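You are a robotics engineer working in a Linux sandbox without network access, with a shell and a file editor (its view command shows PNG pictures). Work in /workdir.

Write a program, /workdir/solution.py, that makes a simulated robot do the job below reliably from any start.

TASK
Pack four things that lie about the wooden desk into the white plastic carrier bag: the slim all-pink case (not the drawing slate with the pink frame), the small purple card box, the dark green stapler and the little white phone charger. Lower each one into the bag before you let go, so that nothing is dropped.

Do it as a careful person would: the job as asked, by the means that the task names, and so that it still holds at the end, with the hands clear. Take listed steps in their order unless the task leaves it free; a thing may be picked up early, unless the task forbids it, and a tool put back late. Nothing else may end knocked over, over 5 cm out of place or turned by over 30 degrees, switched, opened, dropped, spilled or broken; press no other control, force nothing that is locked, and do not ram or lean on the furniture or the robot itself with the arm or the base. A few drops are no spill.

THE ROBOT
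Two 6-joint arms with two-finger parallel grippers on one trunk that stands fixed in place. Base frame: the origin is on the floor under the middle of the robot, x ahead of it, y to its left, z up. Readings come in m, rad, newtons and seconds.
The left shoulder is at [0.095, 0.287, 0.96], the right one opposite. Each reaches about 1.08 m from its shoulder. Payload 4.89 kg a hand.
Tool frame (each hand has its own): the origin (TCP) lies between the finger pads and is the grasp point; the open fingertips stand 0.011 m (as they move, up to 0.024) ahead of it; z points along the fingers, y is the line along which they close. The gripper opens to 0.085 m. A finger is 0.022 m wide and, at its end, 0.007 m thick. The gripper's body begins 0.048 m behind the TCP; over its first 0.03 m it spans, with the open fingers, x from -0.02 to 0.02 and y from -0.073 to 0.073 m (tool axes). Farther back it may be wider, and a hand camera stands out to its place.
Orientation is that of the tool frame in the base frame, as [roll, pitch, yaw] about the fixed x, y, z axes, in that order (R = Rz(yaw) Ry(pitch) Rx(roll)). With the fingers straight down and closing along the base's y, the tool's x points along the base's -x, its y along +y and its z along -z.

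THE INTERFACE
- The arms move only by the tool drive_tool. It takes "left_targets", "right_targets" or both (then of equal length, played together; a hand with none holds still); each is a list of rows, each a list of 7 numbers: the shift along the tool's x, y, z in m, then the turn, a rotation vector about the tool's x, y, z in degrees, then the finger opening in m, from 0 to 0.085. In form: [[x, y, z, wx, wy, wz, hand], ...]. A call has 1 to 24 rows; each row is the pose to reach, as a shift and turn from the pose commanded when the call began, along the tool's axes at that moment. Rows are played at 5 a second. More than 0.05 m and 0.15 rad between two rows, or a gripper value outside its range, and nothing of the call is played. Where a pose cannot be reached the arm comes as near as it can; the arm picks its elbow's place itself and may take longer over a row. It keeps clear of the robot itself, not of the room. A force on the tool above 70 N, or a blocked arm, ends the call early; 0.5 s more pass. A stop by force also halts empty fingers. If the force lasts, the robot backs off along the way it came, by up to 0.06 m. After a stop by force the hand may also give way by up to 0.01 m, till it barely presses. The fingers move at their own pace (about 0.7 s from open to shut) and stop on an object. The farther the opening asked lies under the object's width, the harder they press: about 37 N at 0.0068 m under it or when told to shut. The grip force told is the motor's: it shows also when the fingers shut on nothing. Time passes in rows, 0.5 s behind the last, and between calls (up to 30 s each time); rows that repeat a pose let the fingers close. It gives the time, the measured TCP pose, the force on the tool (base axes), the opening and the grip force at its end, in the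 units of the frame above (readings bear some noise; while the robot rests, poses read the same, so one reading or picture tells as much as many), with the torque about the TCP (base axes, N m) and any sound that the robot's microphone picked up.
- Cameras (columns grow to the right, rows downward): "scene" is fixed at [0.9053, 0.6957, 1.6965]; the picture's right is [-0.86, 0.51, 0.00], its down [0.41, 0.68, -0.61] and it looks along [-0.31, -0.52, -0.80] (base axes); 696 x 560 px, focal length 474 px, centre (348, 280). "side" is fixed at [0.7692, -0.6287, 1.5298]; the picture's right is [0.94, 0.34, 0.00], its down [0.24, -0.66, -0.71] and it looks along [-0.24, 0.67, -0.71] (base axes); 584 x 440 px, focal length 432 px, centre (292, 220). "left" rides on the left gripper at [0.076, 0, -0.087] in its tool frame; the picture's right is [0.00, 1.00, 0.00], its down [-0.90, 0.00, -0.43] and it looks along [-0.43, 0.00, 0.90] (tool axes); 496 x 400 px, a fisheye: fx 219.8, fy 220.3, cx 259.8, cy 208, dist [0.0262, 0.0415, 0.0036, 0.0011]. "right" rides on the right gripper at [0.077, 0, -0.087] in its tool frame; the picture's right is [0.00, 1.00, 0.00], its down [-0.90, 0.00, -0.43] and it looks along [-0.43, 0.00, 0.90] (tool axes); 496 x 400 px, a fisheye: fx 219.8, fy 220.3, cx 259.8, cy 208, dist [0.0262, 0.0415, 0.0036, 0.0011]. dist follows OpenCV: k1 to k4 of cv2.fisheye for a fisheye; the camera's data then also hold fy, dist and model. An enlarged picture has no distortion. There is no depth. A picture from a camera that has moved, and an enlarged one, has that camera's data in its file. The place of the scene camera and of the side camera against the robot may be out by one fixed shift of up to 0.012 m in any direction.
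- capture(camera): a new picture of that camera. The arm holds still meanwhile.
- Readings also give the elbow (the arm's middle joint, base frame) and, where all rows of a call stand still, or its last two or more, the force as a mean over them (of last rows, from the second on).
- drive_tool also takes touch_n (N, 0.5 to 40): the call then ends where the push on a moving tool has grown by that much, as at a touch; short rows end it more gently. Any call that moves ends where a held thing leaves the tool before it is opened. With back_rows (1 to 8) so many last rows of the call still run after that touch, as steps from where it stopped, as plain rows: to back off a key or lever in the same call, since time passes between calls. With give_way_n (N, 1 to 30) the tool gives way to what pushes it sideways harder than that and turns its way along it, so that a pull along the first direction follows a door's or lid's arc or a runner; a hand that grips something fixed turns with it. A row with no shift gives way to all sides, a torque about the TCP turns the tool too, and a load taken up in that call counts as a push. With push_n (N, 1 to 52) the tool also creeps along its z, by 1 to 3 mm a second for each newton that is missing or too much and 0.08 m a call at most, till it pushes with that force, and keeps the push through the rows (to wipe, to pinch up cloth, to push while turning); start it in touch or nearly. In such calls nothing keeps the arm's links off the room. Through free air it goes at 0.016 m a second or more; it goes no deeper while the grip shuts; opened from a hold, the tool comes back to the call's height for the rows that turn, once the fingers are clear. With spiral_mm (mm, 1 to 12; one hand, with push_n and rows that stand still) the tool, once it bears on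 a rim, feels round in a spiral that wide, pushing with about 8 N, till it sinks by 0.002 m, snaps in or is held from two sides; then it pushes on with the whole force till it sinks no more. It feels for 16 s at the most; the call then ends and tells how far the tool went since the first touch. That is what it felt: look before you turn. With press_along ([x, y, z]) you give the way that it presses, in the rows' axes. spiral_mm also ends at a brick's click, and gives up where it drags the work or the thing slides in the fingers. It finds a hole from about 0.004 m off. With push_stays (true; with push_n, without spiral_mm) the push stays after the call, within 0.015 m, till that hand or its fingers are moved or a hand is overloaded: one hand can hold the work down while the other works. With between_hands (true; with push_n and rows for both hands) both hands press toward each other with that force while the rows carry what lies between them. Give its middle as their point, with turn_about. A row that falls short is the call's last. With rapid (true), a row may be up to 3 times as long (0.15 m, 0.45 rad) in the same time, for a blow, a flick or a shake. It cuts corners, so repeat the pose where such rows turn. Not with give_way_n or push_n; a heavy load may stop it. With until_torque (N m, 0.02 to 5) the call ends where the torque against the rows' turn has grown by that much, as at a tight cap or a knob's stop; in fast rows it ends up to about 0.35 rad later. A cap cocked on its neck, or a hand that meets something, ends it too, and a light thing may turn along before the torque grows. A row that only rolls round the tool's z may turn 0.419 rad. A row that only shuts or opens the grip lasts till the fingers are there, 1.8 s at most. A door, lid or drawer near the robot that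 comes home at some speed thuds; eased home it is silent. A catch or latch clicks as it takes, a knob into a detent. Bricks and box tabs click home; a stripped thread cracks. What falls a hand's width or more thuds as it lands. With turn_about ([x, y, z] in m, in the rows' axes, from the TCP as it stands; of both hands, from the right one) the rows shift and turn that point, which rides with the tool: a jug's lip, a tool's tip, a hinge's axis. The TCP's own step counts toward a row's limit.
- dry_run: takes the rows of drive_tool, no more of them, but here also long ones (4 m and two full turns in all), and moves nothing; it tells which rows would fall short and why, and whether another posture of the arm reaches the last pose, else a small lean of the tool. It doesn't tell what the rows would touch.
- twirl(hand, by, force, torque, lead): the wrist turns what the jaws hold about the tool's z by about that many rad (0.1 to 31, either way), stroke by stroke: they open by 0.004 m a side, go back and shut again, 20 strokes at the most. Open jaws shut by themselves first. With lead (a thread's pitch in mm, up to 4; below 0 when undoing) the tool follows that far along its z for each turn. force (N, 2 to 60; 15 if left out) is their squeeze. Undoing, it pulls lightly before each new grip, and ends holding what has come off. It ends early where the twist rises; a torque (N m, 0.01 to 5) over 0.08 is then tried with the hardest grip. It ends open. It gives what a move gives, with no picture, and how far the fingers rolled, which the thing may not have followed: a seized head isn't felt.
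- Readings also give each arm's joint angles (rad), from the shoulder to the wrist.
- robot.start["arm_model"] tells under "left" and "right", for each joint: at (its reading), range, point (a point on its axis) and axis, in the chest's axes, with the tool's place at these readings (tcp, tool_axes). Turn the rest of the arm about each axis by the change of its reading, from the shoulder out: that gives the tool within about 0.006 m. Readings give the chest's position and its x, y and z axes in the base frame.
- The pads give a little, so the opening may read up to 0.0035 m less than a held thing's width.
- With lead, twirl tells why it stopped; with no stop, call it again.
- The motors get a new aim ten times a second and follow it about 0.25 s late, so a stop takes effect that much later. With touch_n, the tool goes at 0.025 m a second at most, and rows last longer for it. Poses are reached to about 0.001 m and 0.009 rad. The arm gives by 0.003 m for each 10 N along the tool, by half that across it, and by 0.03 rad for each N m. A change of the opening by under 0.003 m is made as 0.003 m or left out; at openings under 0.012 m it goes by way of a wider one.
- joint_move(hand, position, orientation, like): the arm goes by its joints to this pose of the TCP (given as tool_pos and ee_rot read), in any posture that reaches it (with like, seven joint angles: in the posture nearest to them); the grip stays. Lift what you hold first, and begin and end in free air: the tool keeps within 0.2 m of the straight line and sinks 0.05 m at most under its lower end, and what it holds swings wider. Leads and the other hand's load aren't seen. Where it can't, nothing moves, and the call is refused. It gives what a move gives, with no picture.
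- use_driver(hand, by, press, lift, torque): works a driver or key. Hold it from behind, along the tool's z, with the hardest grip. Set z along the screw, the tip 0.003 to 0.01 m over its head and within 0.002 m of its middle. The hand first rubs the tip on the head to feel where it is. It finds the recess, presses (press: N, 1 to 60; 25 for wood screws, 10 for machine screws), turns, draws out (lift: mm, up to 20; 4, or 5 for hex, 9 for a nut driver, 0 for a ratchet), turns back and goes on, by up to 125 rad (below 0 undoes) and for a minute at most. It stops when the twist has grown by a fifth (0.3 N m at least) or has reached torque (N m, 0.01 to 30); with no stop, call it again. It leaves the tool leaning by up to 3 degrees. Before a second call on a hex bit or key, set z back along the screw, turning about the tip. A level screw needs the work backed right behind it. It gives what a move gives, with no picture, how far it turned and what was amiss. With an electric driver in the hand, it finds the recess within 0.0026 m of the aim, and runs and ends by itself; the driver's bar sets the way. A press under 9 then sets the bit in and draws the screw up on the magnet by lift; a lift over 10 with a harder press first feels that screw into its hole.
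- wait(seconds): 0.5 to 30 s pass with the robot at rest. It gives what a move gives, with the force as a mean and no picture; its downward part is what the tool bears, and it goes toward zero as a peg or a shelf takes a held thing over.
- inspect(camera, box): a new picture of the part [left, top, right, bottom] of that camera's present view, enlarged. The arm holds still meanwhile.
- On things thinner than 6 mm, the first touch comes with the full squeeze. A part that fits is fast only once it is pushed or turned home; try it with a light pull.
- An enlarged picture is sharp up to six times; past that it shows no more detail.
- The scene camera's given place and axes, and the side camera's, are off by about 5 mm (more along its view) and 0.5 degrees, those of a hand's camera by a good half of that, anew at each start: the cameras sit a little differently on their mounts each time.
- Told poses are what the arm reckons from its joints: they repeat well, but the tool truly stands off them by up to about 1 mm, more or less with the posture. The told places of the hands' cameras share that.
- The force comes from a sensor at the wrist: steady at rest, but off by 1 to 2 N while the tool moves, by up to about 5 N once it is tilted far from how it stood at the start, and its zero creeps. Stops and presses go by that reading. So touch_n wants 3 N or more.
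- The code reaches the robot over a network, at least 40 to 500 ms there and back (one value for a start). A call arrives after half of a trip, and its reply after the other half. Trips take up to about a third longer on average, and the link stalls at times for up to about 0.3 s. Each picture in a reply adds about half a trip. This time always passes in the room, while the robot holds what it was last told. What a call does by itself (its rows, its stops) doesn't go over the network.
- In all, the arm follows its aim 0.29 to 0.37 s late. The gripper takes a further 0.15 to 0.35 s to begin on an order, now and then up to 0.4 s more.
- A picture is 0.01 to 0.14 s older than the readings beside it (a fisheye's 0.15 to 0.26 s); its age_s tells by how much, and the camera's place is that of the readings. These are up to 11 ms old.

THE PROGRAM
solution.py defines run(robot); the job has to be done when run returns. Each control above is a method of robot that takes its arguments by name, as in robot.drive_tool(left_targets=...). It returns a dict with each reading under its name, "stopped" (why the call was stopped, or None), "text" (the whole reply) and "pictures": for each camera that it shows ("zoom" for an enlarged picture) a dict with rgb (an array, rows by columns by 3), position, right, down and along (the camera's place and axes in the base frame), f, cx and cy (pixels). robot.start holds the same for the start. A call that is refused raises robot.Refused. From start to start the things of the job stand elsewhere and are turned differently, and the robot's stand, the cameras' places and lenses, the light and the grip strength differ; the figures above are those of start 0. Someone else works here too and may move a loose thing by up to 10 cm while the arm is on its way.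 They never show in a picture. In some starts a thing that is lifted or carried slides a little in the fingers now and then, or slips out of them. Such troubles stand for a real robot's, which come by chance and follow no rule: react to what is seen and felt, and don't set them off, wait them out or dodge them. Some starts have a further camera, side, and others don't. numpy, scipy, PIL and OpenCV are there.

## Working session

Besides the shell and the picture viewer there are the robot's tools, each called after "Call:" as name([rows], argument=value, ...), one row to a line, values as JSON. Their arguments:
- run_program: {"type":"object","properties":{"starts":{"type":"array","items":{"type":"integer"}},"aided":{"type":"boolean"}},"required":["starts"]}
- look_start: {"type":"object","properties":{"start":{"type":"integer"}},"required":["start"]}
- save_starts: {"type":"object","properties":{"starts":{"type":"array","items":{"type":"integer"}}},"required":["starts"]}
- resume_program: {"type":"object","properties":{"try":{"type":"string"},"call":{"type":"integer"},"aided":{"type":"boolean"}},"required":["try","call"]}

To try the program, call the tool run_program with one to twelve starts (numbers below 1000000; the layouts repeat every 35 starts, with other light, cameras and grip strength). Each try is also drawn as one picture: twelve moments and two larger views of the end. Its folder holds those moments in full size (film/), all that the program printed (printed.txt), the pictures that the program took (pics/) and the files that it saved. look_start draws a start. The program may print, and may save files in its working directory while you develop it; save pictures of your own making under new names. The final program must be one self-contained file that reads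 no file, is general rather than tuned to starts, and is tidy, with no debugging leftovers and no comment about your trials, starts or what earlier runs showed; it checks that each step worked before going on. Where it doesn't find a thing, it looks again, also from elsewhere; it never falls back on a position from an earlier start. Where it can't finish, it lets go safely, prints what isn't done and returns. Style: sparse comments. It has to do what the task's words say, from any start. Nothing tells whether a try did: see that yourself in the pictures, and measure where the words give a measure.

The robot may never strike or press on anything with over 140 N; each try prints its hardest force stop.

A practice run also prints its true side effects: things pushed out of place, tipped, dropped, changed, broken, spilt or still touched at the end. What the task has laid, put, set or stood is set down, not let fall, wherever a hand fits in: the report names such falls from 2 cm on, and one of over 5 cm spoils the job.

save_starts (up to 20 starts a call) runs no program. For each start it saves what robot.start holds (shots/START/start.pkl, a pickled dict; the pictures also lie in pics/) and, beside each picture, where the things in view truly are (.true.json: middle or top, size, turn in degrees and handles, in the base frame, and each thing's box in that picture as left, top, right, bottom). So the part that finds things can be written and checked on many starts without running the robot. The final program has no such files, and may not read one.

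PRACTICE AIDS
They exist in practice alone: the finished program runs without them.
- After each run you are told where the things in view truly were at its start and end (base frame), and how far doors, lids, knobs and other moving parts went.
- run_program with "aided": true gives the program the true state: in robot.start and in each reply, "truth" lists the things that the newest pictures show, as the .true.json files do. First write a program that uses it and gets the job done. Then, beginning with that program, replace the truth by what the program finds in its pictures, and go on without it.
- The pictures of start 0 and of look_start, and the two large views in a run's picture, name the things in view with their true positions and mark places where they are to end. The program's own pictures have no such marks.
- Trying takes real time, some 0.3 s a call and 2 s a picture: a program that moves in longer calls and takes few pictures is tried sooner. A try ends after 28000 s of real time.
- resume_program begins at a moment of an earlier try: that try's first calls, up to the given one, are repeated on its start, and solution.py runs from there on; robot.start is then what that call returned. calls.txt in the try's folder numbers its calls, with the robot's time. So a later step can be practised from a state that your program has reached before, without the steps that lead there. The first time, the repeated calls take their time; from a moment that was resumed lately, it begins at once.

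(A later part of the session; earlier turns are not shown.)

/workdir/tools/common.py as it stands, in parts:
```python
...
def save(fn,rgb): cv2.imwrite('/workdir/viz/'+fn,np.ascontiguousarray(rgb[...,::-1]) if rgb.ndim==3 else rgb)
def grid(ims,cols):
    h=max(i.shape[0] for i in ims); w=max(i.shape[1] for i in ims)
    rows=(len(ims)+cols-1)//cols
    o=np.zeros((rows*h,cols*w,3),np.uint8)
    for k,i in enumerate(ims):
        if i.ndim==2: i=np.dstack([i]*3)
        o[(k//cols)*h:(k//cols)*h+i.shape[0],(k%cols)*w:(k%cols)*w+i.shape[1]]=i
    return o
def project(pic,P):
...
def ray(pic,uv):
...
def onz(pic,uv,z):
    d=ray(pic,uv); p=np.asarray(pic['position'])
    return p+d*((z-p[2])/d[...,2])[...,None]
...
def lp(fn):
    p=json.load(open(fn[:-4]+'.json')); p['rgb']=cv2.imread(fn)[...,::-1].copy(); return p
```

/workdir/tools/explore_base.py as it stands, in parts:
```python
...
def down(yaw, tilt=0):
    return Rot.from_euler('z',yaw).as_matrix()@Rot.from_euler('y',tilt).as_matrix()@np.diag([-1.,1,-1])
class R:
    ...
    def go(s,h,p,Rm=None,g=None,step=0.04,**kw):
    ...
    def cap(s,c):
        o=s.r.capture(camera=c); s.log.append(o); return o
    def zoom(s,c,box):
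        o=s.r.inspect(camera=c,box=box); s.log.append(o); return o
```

View /workdir/viz/a.png

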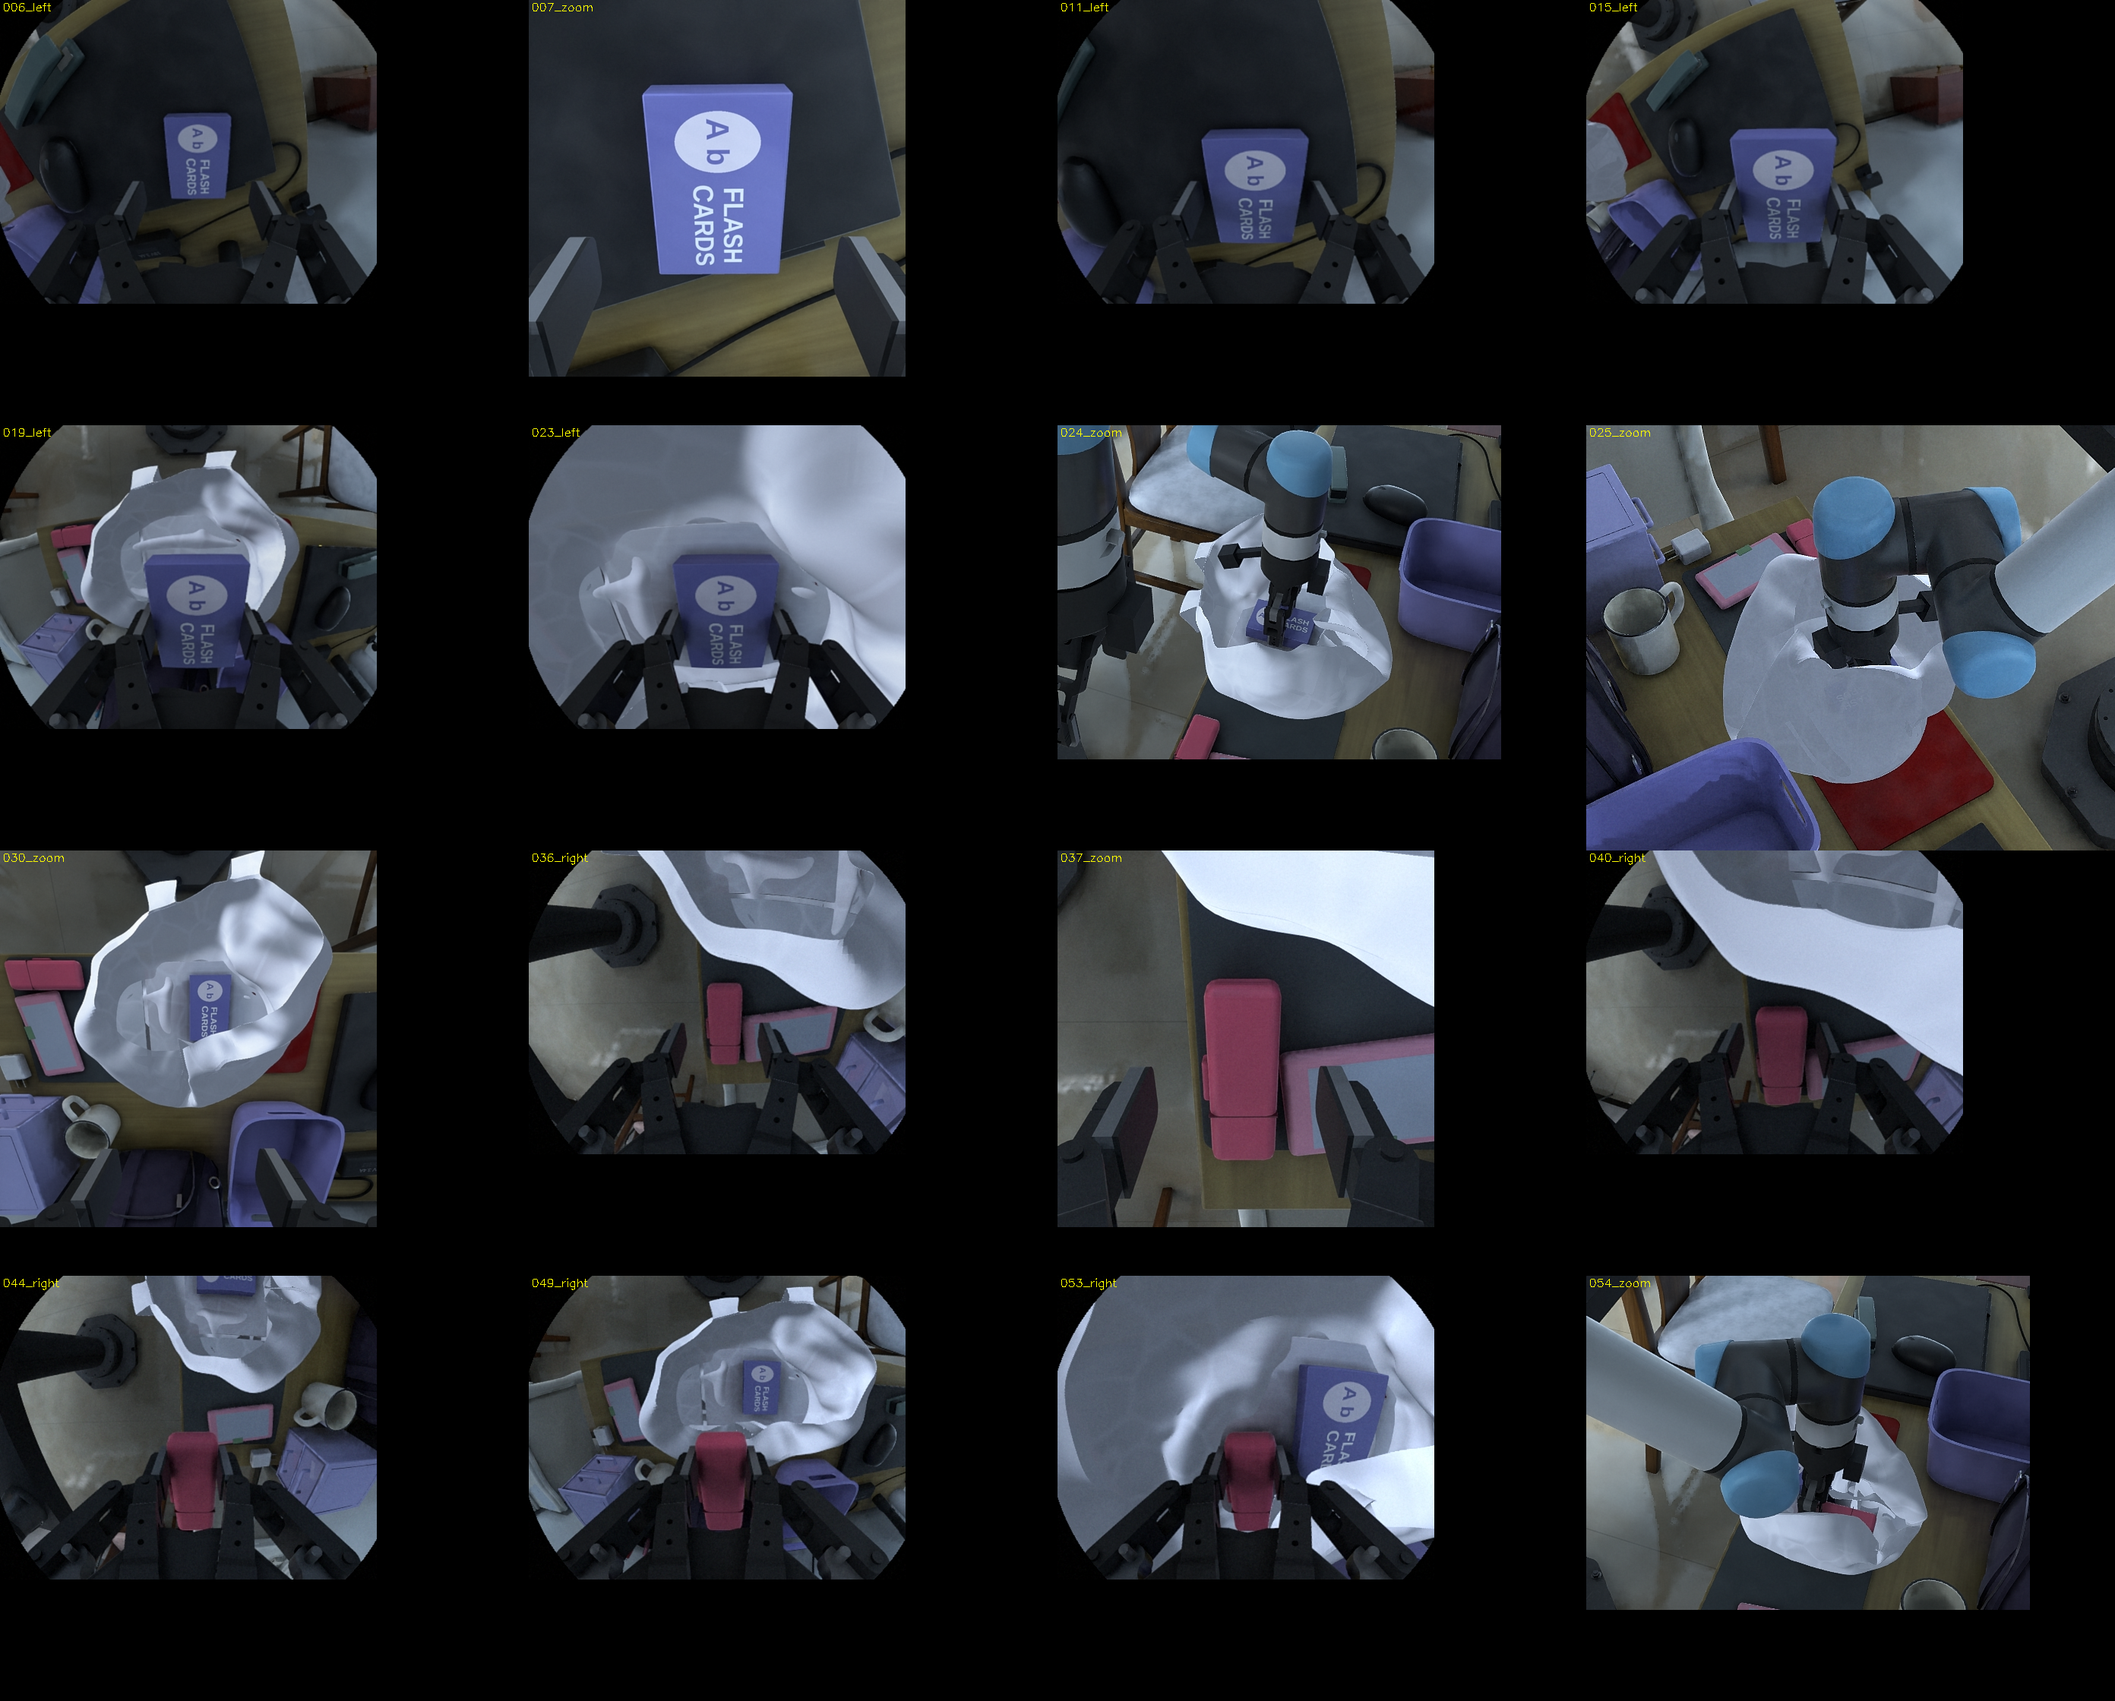

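View /workdir/viz/b.png

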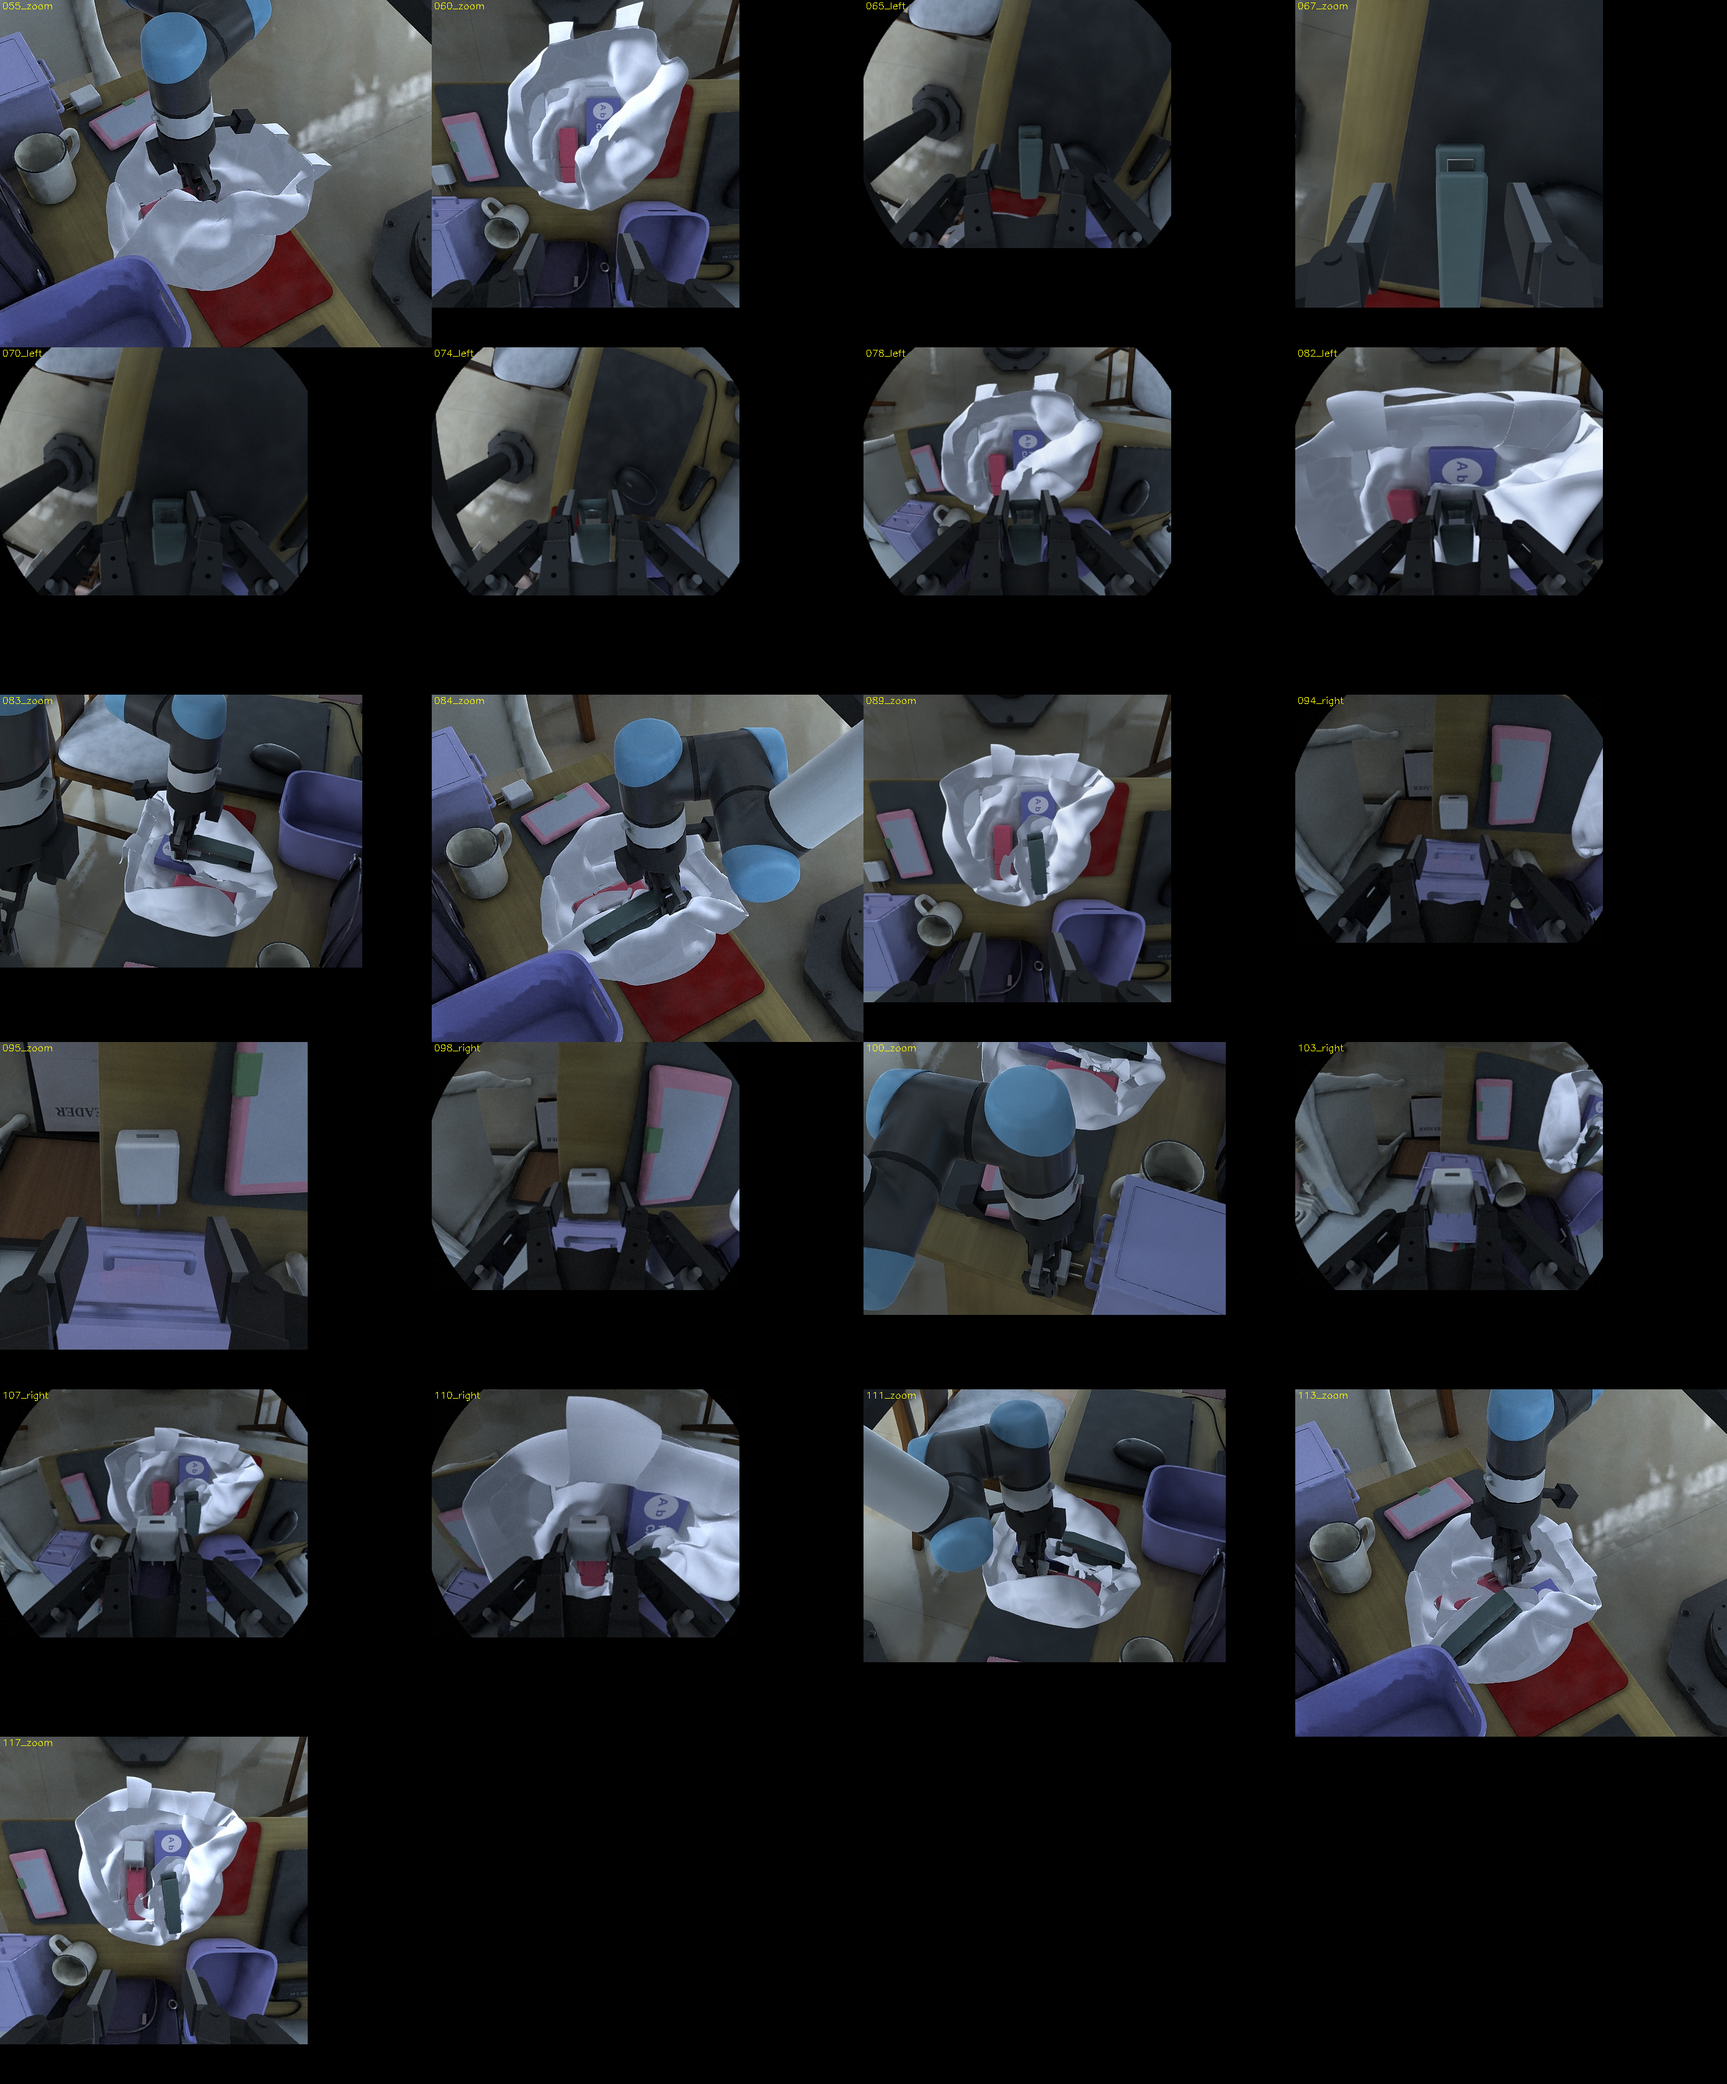

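```bash
cd /workdir/tools; cat > sweep.py <<'E'
from common import *
import time
def prep(p,s1=1.0,s2=6):
    g=np.log(p['rgb'].astype(np.float32).mean(2)+8)
    return cv2.GaussianBlur(g,(0,0),s1)-cv2.GaussianBlur(g,(0,0),s2)
def sweep(P,zs,ref=0,win=4):
    r=P[ref]; H,W=r['rgb'].shape[:2]
    uv=np.dstack(np.meshgrid(np.arange(W)+.5,np.arange(H)+.5))
    d=ray(r,uv); F=[prep(p) for p in P]
    B=lambda a: cv2.GaussianBlur(a,(0,0),win)
    a=F[ref]; aa=B(a*a)
    vol=[]
    for z in zs:
        X=np.asarray(r['position'])+d*((z-r['position'][2])/d[...,2])[...,None]
        cs=[]
        for k,p in enumerate(P):
            if k==ref: continue
            q=(project(p,X)-.5).astype(np.float32)
            b=cv2.remap(F[k],q[...,0],q[...,1],cv2.INTER_LINEAR)
            cs.append(B(a*b)/np.sqrt(aa*B(b*b)+1e-12))
        vol.append(np.mean(cs,0))
    return np.array(vol),d
if __name__=='__main__':
    P=[lp(f'../runs/003_start0/pics/{n}_zoom.png') for n in ['006','003','008','011']]
    zs=np.arange(0.715,0.93,0.004); t=time.time()
    vol,d=sweep(P,zs); print(time.time()-t)
    Z=zs[vol.argmax(0)]; C=vol.max(0)
    col=cv2.applyColorMap(np.clip((Z-0.715)/0.215*255,0,255).astype(np.uint8),cv2.COLORMAP_TURBO)[...,::-1]
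    c2=col.copy(); c2[C<0.5]=0
    f=np.clip(prep(P[0])*3000+128,0,255).astype(np.uint8)
    save('a.png',cv2.resize(grid([P[0]['rgb'],f,col,c2],2),None,fx=1.3,fy=1.3))
E
python3 sweep.py
```

```text
1.711970567703247
```

View /workdir/viz/a.png

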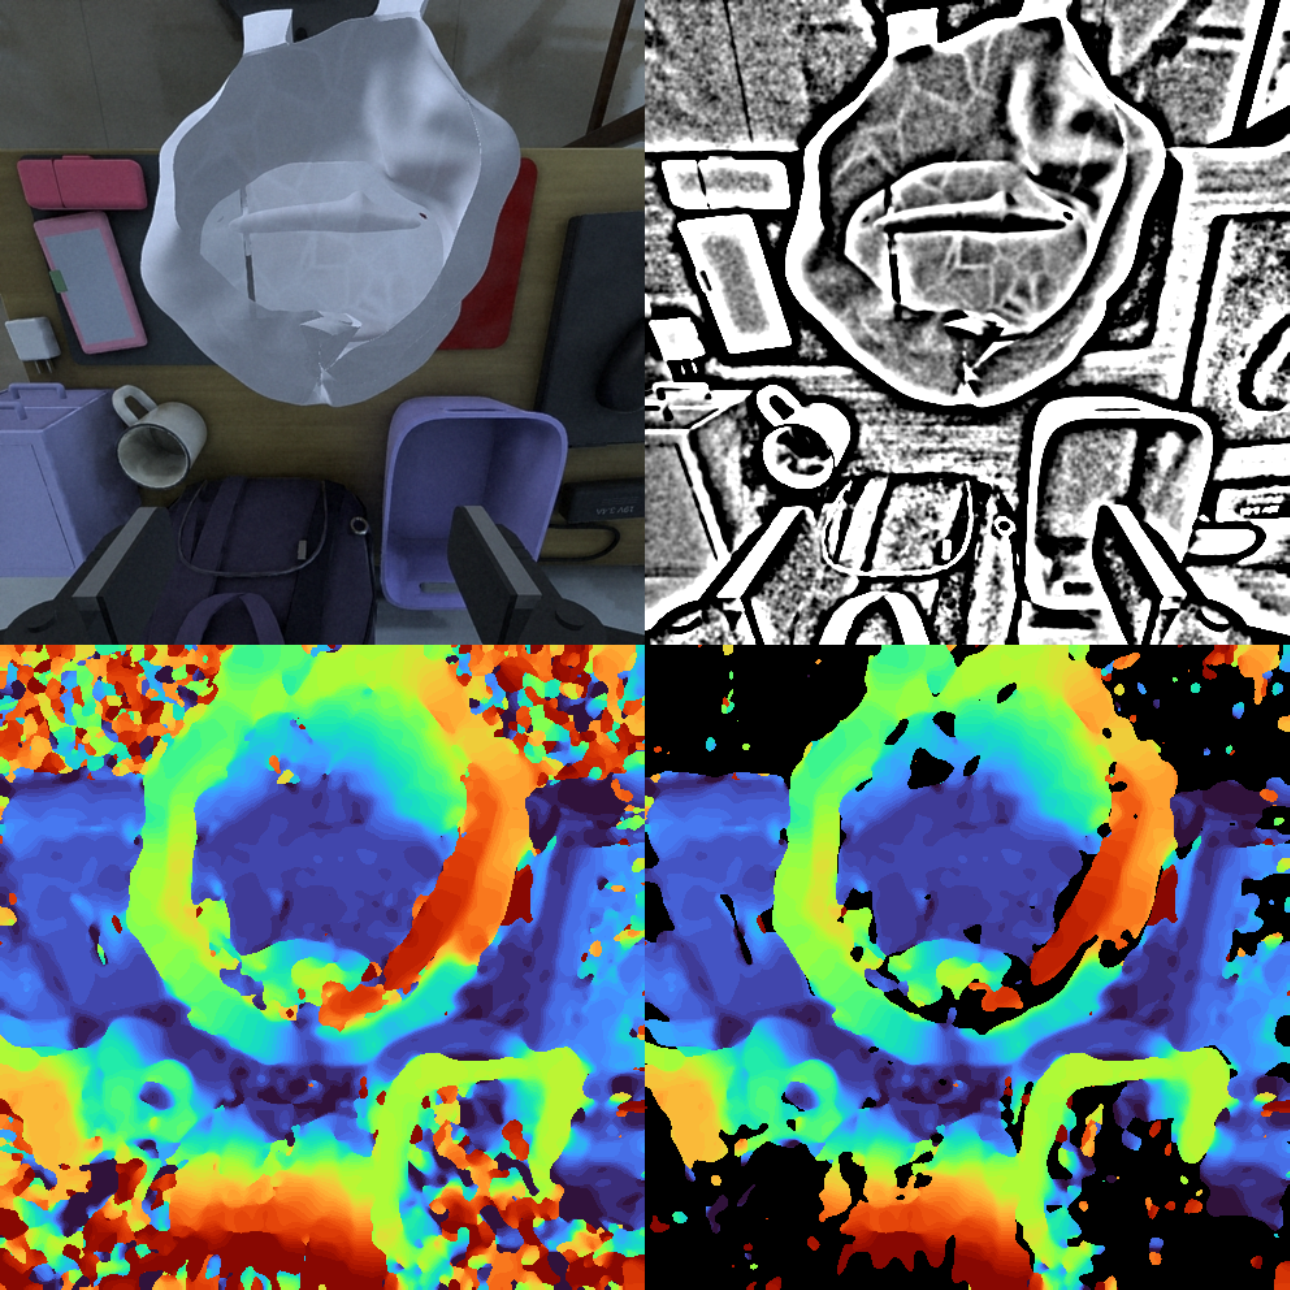

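```bash
cd /workdir; cat tools/explore_base.py > solution.py; cat >> solution.py <<'E'
def run(robot):
    r=R(robot)
    r.go('left',[0.55,0.45,1.1],down(0))
    T=-0.0
    for dx,dy in [(0,0),(0.04,0),(0,0.04),(-0.04,0),(0,-0.04)]:
        r.go('right',[0.70+dx,0.03+dy,1.08],down(0)); r.zoom('right',[int(160-dy*600),int(40-dx*600),int(360-dy*600),int(240-dx*600)])
    for dx,dy in [(0,0),(0.03,0),(0,0.03),(-0.03,0),(0,-0.03)]:
        r.go('right',[0.72+dx,-0.22+dy,0.94],down(0)); r.zoom('right',[150,10,370,230])
    r.go('right',[0.6,-0.08,1.02],down(0))
    for dx,dy in [(0,0),(0.03,0),(0,0.03),(-0.03,0),(0,-0.03)]:
        r.go('left',[0.76+dx,0.45+dy,0.98],down(0)); r.zoom('left',[130,0,390,240])
    r.go('left',[0.6,0.28,1.12],down(-np.pi/2))
    r.go('left',[0.6,0.28,1.12],down(-np.pi/2,-1.13))
    r.cap('left')
    r.zoom('left',[190,110,330,250])
    r.go('right',[0.6,-0.08,1.02],down(-np.pi/2))
    for g in (0.085,0.06,0.04,0.03):
        r.go('right',r.p['right'],g=g); r.zoom('left',[190,110,330,250])
    r.go('right',[0.6,-0.08,1.02],down(np.pi/2)); r.zoom('left',[190,110,330,250])
E
```

```text
(no output)
```

Call:
run_program(starts=[0])

```text
start 0: the program ran to its end; ended at 66 s after 47 calls; force stops 0; side effects: none; picture: runs/005_start0/film.png
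truly, at the start (base frame, m): toy harmonica case middle [0.578, -0.18, 0.738], turned -90.0 degrees; white carrier bag middle [0.646, 0.032, 0.778]; card box middle [0.765, 0.543, 0.76], turned -18.0 degrees; stapler middle [0.626, 0.407, 0.762], turned 106.0 degrees; phone charger middle [0.723, -0.269, 0.736], turned -85.0 degrees; green stapler arm middle [0.625, 0.41, 0.783], turned to -0.0 degrees (shut 0.0, open 6.0); computer mouse middle [0.735, 0.365, 0.769], turned 70.0 degrees; laptop lid middle [0.711, 0.45, 0.747], turned to -0.0 degrees (shut 0.0, open 125.0); laptop middle [0.715, 0.45, 0.733], turned -87.0 degrees
truly, at the end (base frame, m): toy harmonica case middle [0.578, -0.18, 0.738], turned -90.0 degrees; white carrier bag middle [0.646, 0.032, 0.778]; card box middle [0.765, 0.543, 0.76], turned -18.0 degrees; stapler middle [0.626, 0.407, 0.762], turned 106.0 degrees; phone charger middle [0.723, -0.269, 0.736], turned -85.0 degrees; grey writing pad middle [0.65, -0.141, 0.726], turned -90.0 degrees; drawing slate middle [0.665, -0.195, 0.733], turned -82.0 degrees; enamel mug middle [0.806, -0.147, 0.765], turned -150.0 degrees; red mouse mat middle [0.645, 0.1, 0.726], turned -89.0 degrees; eraser middle [0.81, -0.255, 0.805], turned -75.0 degrees; green stapler arm middle [0.625, 0.41, 0.783], turned to -0.0 degrees (shut 0.0, open 6.0); upper mini drawer middle [0.844, -0.265, 0.812], slid to 0.0 (shut 0.0, open 0.105); computer mouse middle [0.735, 0.365, 0.769], turned 70.0 degrees; mini drawer chest middle [0.85, -0.265, 0.792], turned -90.0 degrees; backpack middle [0.956, -0.036, 0.857]; eraser middle [0.81, -0.275, 0.742], turned -75.0 degrees
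truly, parts that move: green stapler arm turns from 0 (shut) to 6 (open) degrees: -0 at the start, -0 to -0 on the way, -0 at the end; laptop lid turns from 0 (shut) to 125 (open) degrees: -0 at the start, -0 to -0 on the way, -0 at the end; upper mini drawer slides from 0 (shut) to 105 (open) mm: 0 at the start, 0 to 0 on the way, 0 at the end; lower mini drawer slides from 0 (shut) to 105 (open) mm: 0 at the start, 0 to 0 on the way, 0 at the end
0.07 1.08] at [0.7001, 0.0698, 1.0797] [3.141, 0.002, 3.139] F [0.0, 0.0, 0.2] w 0.0851 t 8.5 []
right -> [0.66 0.03 1.08] at [0.659, 0.0298, 1.0798] [3.139, 0.002, 3.141] F [-0.1, 0.0, 0.0] w 0.0851 t 10.7 []
right -> [ 0.7  -0.01  1.08] at [0.6996, -0.0101, 1.0802] [3.139, 0.0, 3.141] F [-0.3, 0.0, 0.0] w 0.0851 t 12.9 []
right -> [ 0.72 -0.22  0.94] at [0.7196, -0.2195, 0.9401] [3.139, 0.002, 3.141] F [0.0, 0.4, 0.3] w 0.0851 t 16.0 []
right -> [ 0.75 -0.22  0.94] at [0.75, -0.22, 0.94] [3.141, 0.0, 3.141] F [-0.1, 0.2, 0.0] w 0.0851 t 17.9 []
right -> [ 0.72 -0.19  0.94] at [0.7195, -0.1896, 0.9399] [3.141, 0.002, 3.141] F [-0.5, 0.0, -0.2] w 0.0851 t 20.2 []
right -> [ 0.69 -0.22  0.94] at [0.6899, -0.2194, 0.94] [3.139, 0.004, 3.141] F [-0.1, 0.0, 0.2] w 0.0851 t 22.4 []
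right -> [ 0.72 -0.25  0.94] at [0.7198, -0.25, 0.9398] [3.139, 0.002, 3.141] F [-0.4, 0.1, 0.1] w 0.0851 t 24.5 []
right -> [ 0.6  -0.08  1.02] at [0.5992, -0.0799, 1.0204] [-3.14, 0.004, 3.141] F [0.1, -0.1, 0.0] w 0.0851 t 27.4 []
left -> [0.76 0.45 0.98] at [0.76, 0.4501, 0.9799] [3.14, -0.002, 3.141] F [0.8, -0.8, 0.4] w 0.0851 t 30.0 []
left -> [0.79 0.45 0.98] at [0.79, 0.4497, 0.9804] [3.14, -0.002, 3.141] F [0.1, 0.5, 0.2] w 0.0851 t 31.9 []
left -> [0.76 0.48 0.98] at [0.7601, 0.4795, 0.9804] [-3.142, 0.001, 3.141] F [0.5, 0.2, 0.3] w 0.0851 t 34.0 []
left -> [0.73 0.45 0.98] at [0.7296, 0.4497, 0.9798] [3.14, -0.001, -3.14] F [0.5, 0.8, 0.5] w 0.0851 t 36.2 []
left -> [0.76 0.42 0.98] at [0.7599, 0.4202, 0.9807] [3.14, -0.002, 3.141] F [0.0, 0.3, 0.2] w 0.0851 t 38.3 []
left -> [0.6  0.28 1.12] at [0.5999, 0.2799, 1.1208] [3.138, 0.003, 1.575] F [0.8, -0.8, -0.3] w 0.0851 t 42.6 []
left -> [0.6  0.28 1.12] at [0.6, 0.2801, 1.1203] [-3.141, 1.126, 1.573] F [3.3, 3.1, 1.3] w 0.0851 t 45.5 []
right -> [ 0.6  -0.08  1.02] at [0.5993, -0.08, 1.0199] [-3.14, 0.002, 1.567] F [-0.5, -0.3, 0.2] w 0.0851 t 50.2 []
right -> [ 0.6  -0.08  1.02] at [0.5993, -0.08, 1.02] [-3.14, 0.002, 1.569] F [-0.3, -0.4, -0.1] w 0.0851 t 51.6 []
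right -> [ 0.6  -0.08  1.02] at [0.5993, -0.08, 1.02] [-3.14, 0.002, 1.569] F [-0.3, -0.3, 0.1] w 0.0605 t 54.2 []
right -> [ 0.6  -0.08  1.02] at [0.5993, -0.08, 1.02] [-3.14, 0.002, 1.569] F [-0.4, -0.2, 0.0] w 0.0403 t 56.6 []
right -> [ 0.6  -0.08  1.02] at [0.5993, -0.08, 1.02] [-3.14, 0.002, 1.569] F [-0.4, -0.2, 0.1] w 0.0305 t 58.9 []
right -> [ 0.6  -0.08  1.02] at [0.5997, -0.0801, 1.02] [3.14, 0.003, -1.569] F [-0.3, -0.4, -0.2] w 0.0305 t 65.3 []
```

```bash
cd /workdir/tools; ls ../runs/005_start0/pics/*.png | xargs -n1 basename | tr '\n' ' '; python3 - <<'E'
from common import *
fs=sorted(glob.glob('../runs/005_start0/pics/*zoom.png'))[-6:]
ims=[]
for f in [fs[0],fs[1],fs[2],fs[3]]:
    p=lp(f); res=0.0006
    Z,X=np.meshgrid(np.arange(0.24,-0.04,-res),np.arange(-0.14,0.14,res),indexing='ij')
    q=(project(p,np.dstack([0.6+X,np.full_like(X,-0.08),1.02+Z]))-.5).astype(np.float32)
    im=cv2.remap(p['rgb'],q[...,0],q[...,1],cv2.INTER_LINEAR)
    im=(255*(im/255.)**0.55).astype(np.uint8); ov=im.copy()
    for v in np.arange(-0.14,0.25,0.02):
        r=int((0.24-v)/res); c=int((v+0.14)/res)
        cv2.line(ov,(0,r),(999,r),(255,255,0)); cv2.line(ov,(c,0),(c,999),(255,255,0))
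        for I in(im,ov): cv2.putText(I,f'{v*100:.0f}',(0,r),0,0.35,(255,255,0)); cv2.putText(I,f'{v*100:.0f}',(c,10),0,0.35,(255,255,0))
    ims.append(cv2.addWeighted(im,.75,ov,.25,0))
save('a.png',cv2.resize(grid(ims,2),None,fx=1.2,fy=1.2))
E
```

```text
000_left.png 000_right.png 000_scene.png 000_side.png 003_zoom.png 006_zoom.png 008_zoom.png 010_zoom.png 013_zoom.png 015_zoom.png 018_zoom.png 020_zoom.png 022_zoom.png 025_zoom.png 029_zoom.png 031_zoom.png 033_zoom.png 036_zoom.png 038_zoom.png 042_left.png 043_zoom.png 047_zoom.png 049_zoom.png 052_zoom.png 054_zoom.png 057_zoom.png 
```

View /workdir/viz/a.png

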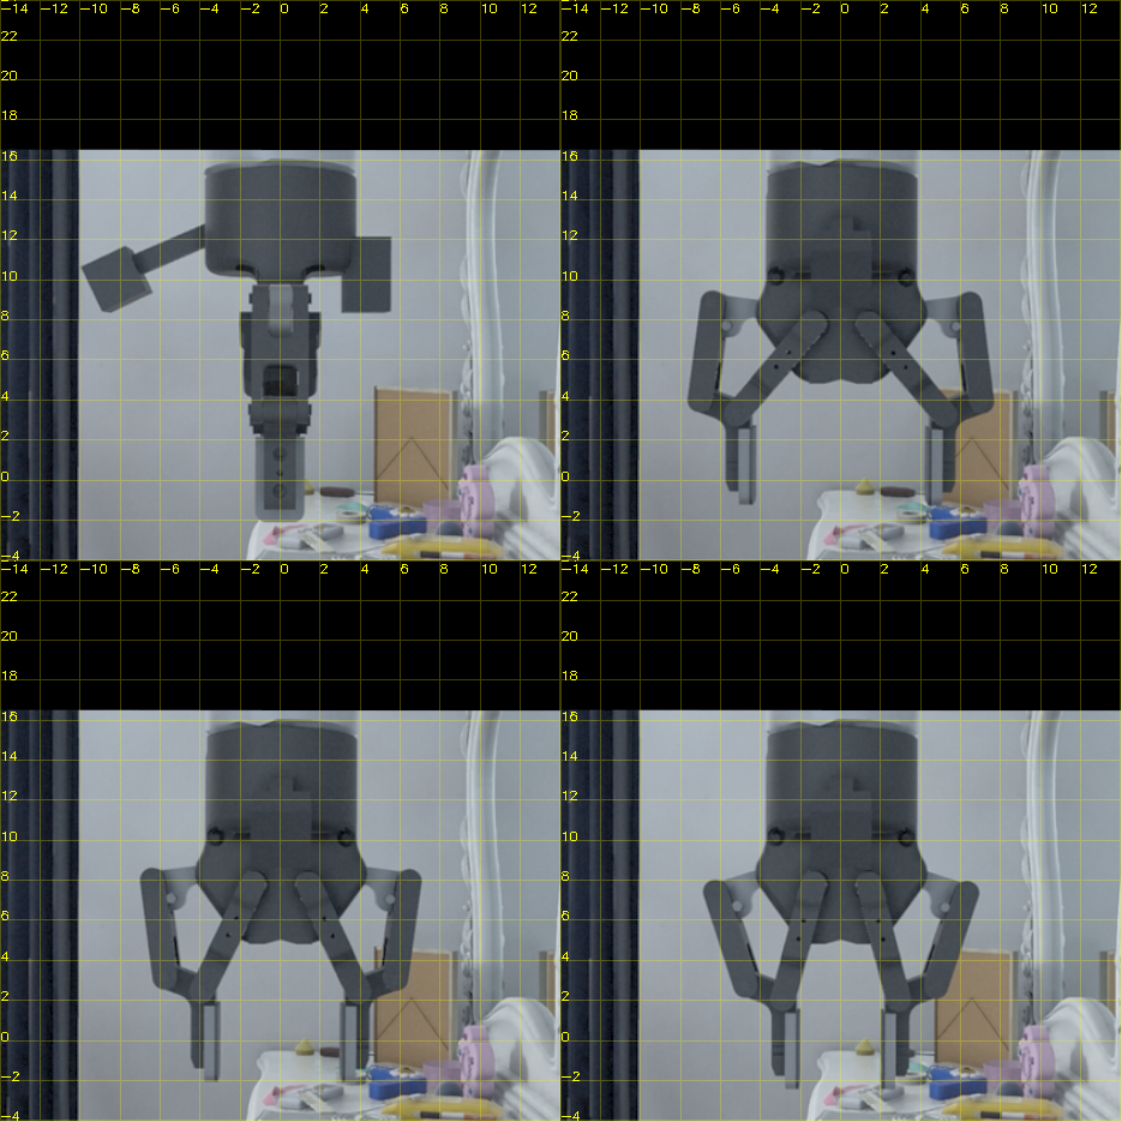

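```bash
cd /workdir/tools; cat > st2.py <<'E'
from common import *
import time
def blur(a,s): return cv2.GaussianBlur(a,(0,0),s)
def texture(p,s1=1.0,s2=3.0):
    g=np.sqrt(p['rgb'].astype(np.float32).mean(2)+4)
    h=blur(g,s1)-blur(g,s2)
    n=np.median(np.abs(h))+1e-4
    return h/np.sqrt(blur(h*h,2.0)+(1.5*n)**2)
def sgm(C,p1,p2,g):
    S=np.zeros_like(C)
    for axis in (0,1):
        c=np.swapaxes(C,0,axis); s=np.swapaxes(S,0,axis); gg=np.swapaxes(g,0,axis)
        for order in (range(c.shape[0]),range(c.shape[0]-1,-1,-1)):
            L=None
            for i in order:
                if L is None: L=c[i].copy()
                else:
                    L-=L.min(1,keepdims=True)
                    m=np.minimum(L,np.maximum(p2/(1+np.abs(gg[i]-gg[j])*8),2*p1)[:,None])
                    m[:,1:]=np.minimum(m[:,1:],L[:,:-1]+p1); m[:,:-1]=np.minimum(m[:,:-1],L[:,1:]+p1)
                    L=c[i]+m
                s[i]+=L; j=i
    return S
def homog(r,p,z):
    H,W=r['rgb'].shape[:2]
    src=np.array([[0,0],[W,0],[W,H],[0,H]],np.float32)*0.5+np.array([W,H],np.float32)/4
    dst=project(p,onz(r,src+.5,z))-.5
    return cv2.getPerspectiveTransform(src,dst.astype(np.float32))
def stereo(P,zs,step=2,win=2.0,p1=0.12,p2=2.0):
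    r=P[0]; H,W=r['rgb'].shape[:2]
    F=[texture(p) for p in P]; a=F[0]; aa=blur(a*a,win)
    C=np.empty((H//step,W//step,len(zs)),np.float32)
    for i,z in enumerate(zs):
        cs=[]
        for p,f in zip(P[1:],F[1:]):
            b=cv2.warpPerspective(f,homog(r,p,z),(W,H),flags=cv2.INTER_LINEAR|cv2.WARP_INVERSE_MAP)
            cs.append(cv2.resize(blur(a*b,win)/np.sqrt((aa+.05)*(blur(b*b,win)+.05)),(W//step,H//step),interpolation=cv2.INTER_AREA))
        cs=np.array(cs)
        C[...,i]=1-(cs.sum(0)-0.75*cs.min(0))/(len(cs)-0.75)
    g=cv2.resize(np.sqrt(r['rgb'].astype(np.float32).mean(2)+4),(W//step,H//step),interpolation=cv2.INTER_AREA)
    S=sgm(C,p1,p2,g); k=S.argmin(2)
    conf=1-np.take_along_axis(C,k[...,None],2)[...,0]
    uv=np.dstack(np.meshgrid((np.arange(W//step)+.5)*step,(np.arange(H//step)+.5)*step))
    Z=zs[k]
    return onz(r,uv,Z),conf
def turbo(Z,lo=0.715,hi=0.93): return cv2.applyColorMap(np.clip((Z-lo)/(hi-lo)*255,0,255).astype(np.uint8),cv2.COLORMAP_TURBO)[...,::-1].copy()
def topmap(X,ok,x0,x1,y0,y1,res=0.002):
    M=np.zeros((int((x1-x0)/res),int((y1-y0)/res)))
    q=X[ok]; i=((q[:,0]-x0)/res).astype(int); j=((q[:,1]-y0)/res).astype(int); m=(i>=0)&(j>=0)&(i<M.shape[0])&(j<M.shape[1])
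    np.maximum.at(M,(i[m],j[m]),q[m,2]); return M
def gridlines(im,x0,y0,res,gl=0.05):
    for x in np.arange(np.ceil(x0/gl)*gl,x0+im.shape[0]*res,gl):
        r=int((x-x0)/res); cv2.line(im,(0,r),(999,r),(255,255,255)); cv2.putText(im,f'{x:.2f}',(0,r),0,0.35,(255,255,255))
    for y in np.arange(np.ceil(y0/gl)*gl,y0+im.shape[1]*res,gl):
        c=int((y-y0)/res); cv2.line(im,(c,0),(c,999),(255,255,255)); cv2.putText(im,f'{y:.2f}',(c,10),0,0.35,(255,255,255))
    return im
if __name__=='__main__':
    fs=sorted(glob.glob('../runs/005_start0/pics/*zoom.png'))
    ims=[]
    for k,(hi,x0,y0) in enumerate([(0.94,0.45,-0.17),(0.88,0.48,-0.42),(0.86,0.53,0.25)]):
        P=[lp(f) for f in fs[5*k:5*k+5]]; print(P[0]['rgb'].shape,P[0]['f'])
        t=time.time(); zs=np.arange(0.705,hi,0.004 if k==0 else 0.0025); X,c=stereo(P,zs); print(time.time()-t)
        col=turbo(X[...,2],hi=hi); col[c<0.3]//=3
        M=topmap(X,c>0.3,x0,x0+0.4,y0,y0+0.4,0.0025); m=turbo(M,hi=hi); m[M==0]=0
        m=gridlines(cv2.resize(m,(496,496),interpolation=0),x0,y0,0.4/496)
        ims+=[P[0]['rgb'],cv2.resize(col,None,fx=2,fy=2,interpolation=0),m]
        if k==0: np.save('bagcloud.npy',X[c>0.3])
    save('a.png',grid(ims,3))
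E
python3 st2.py
```

```text
(496, 496, 3) 423.7
0.6532797813415527
(496, 496, 3) 351.9
0.7172791957855225
(496, 496, 3) 279.8
0.6507971286773682
```

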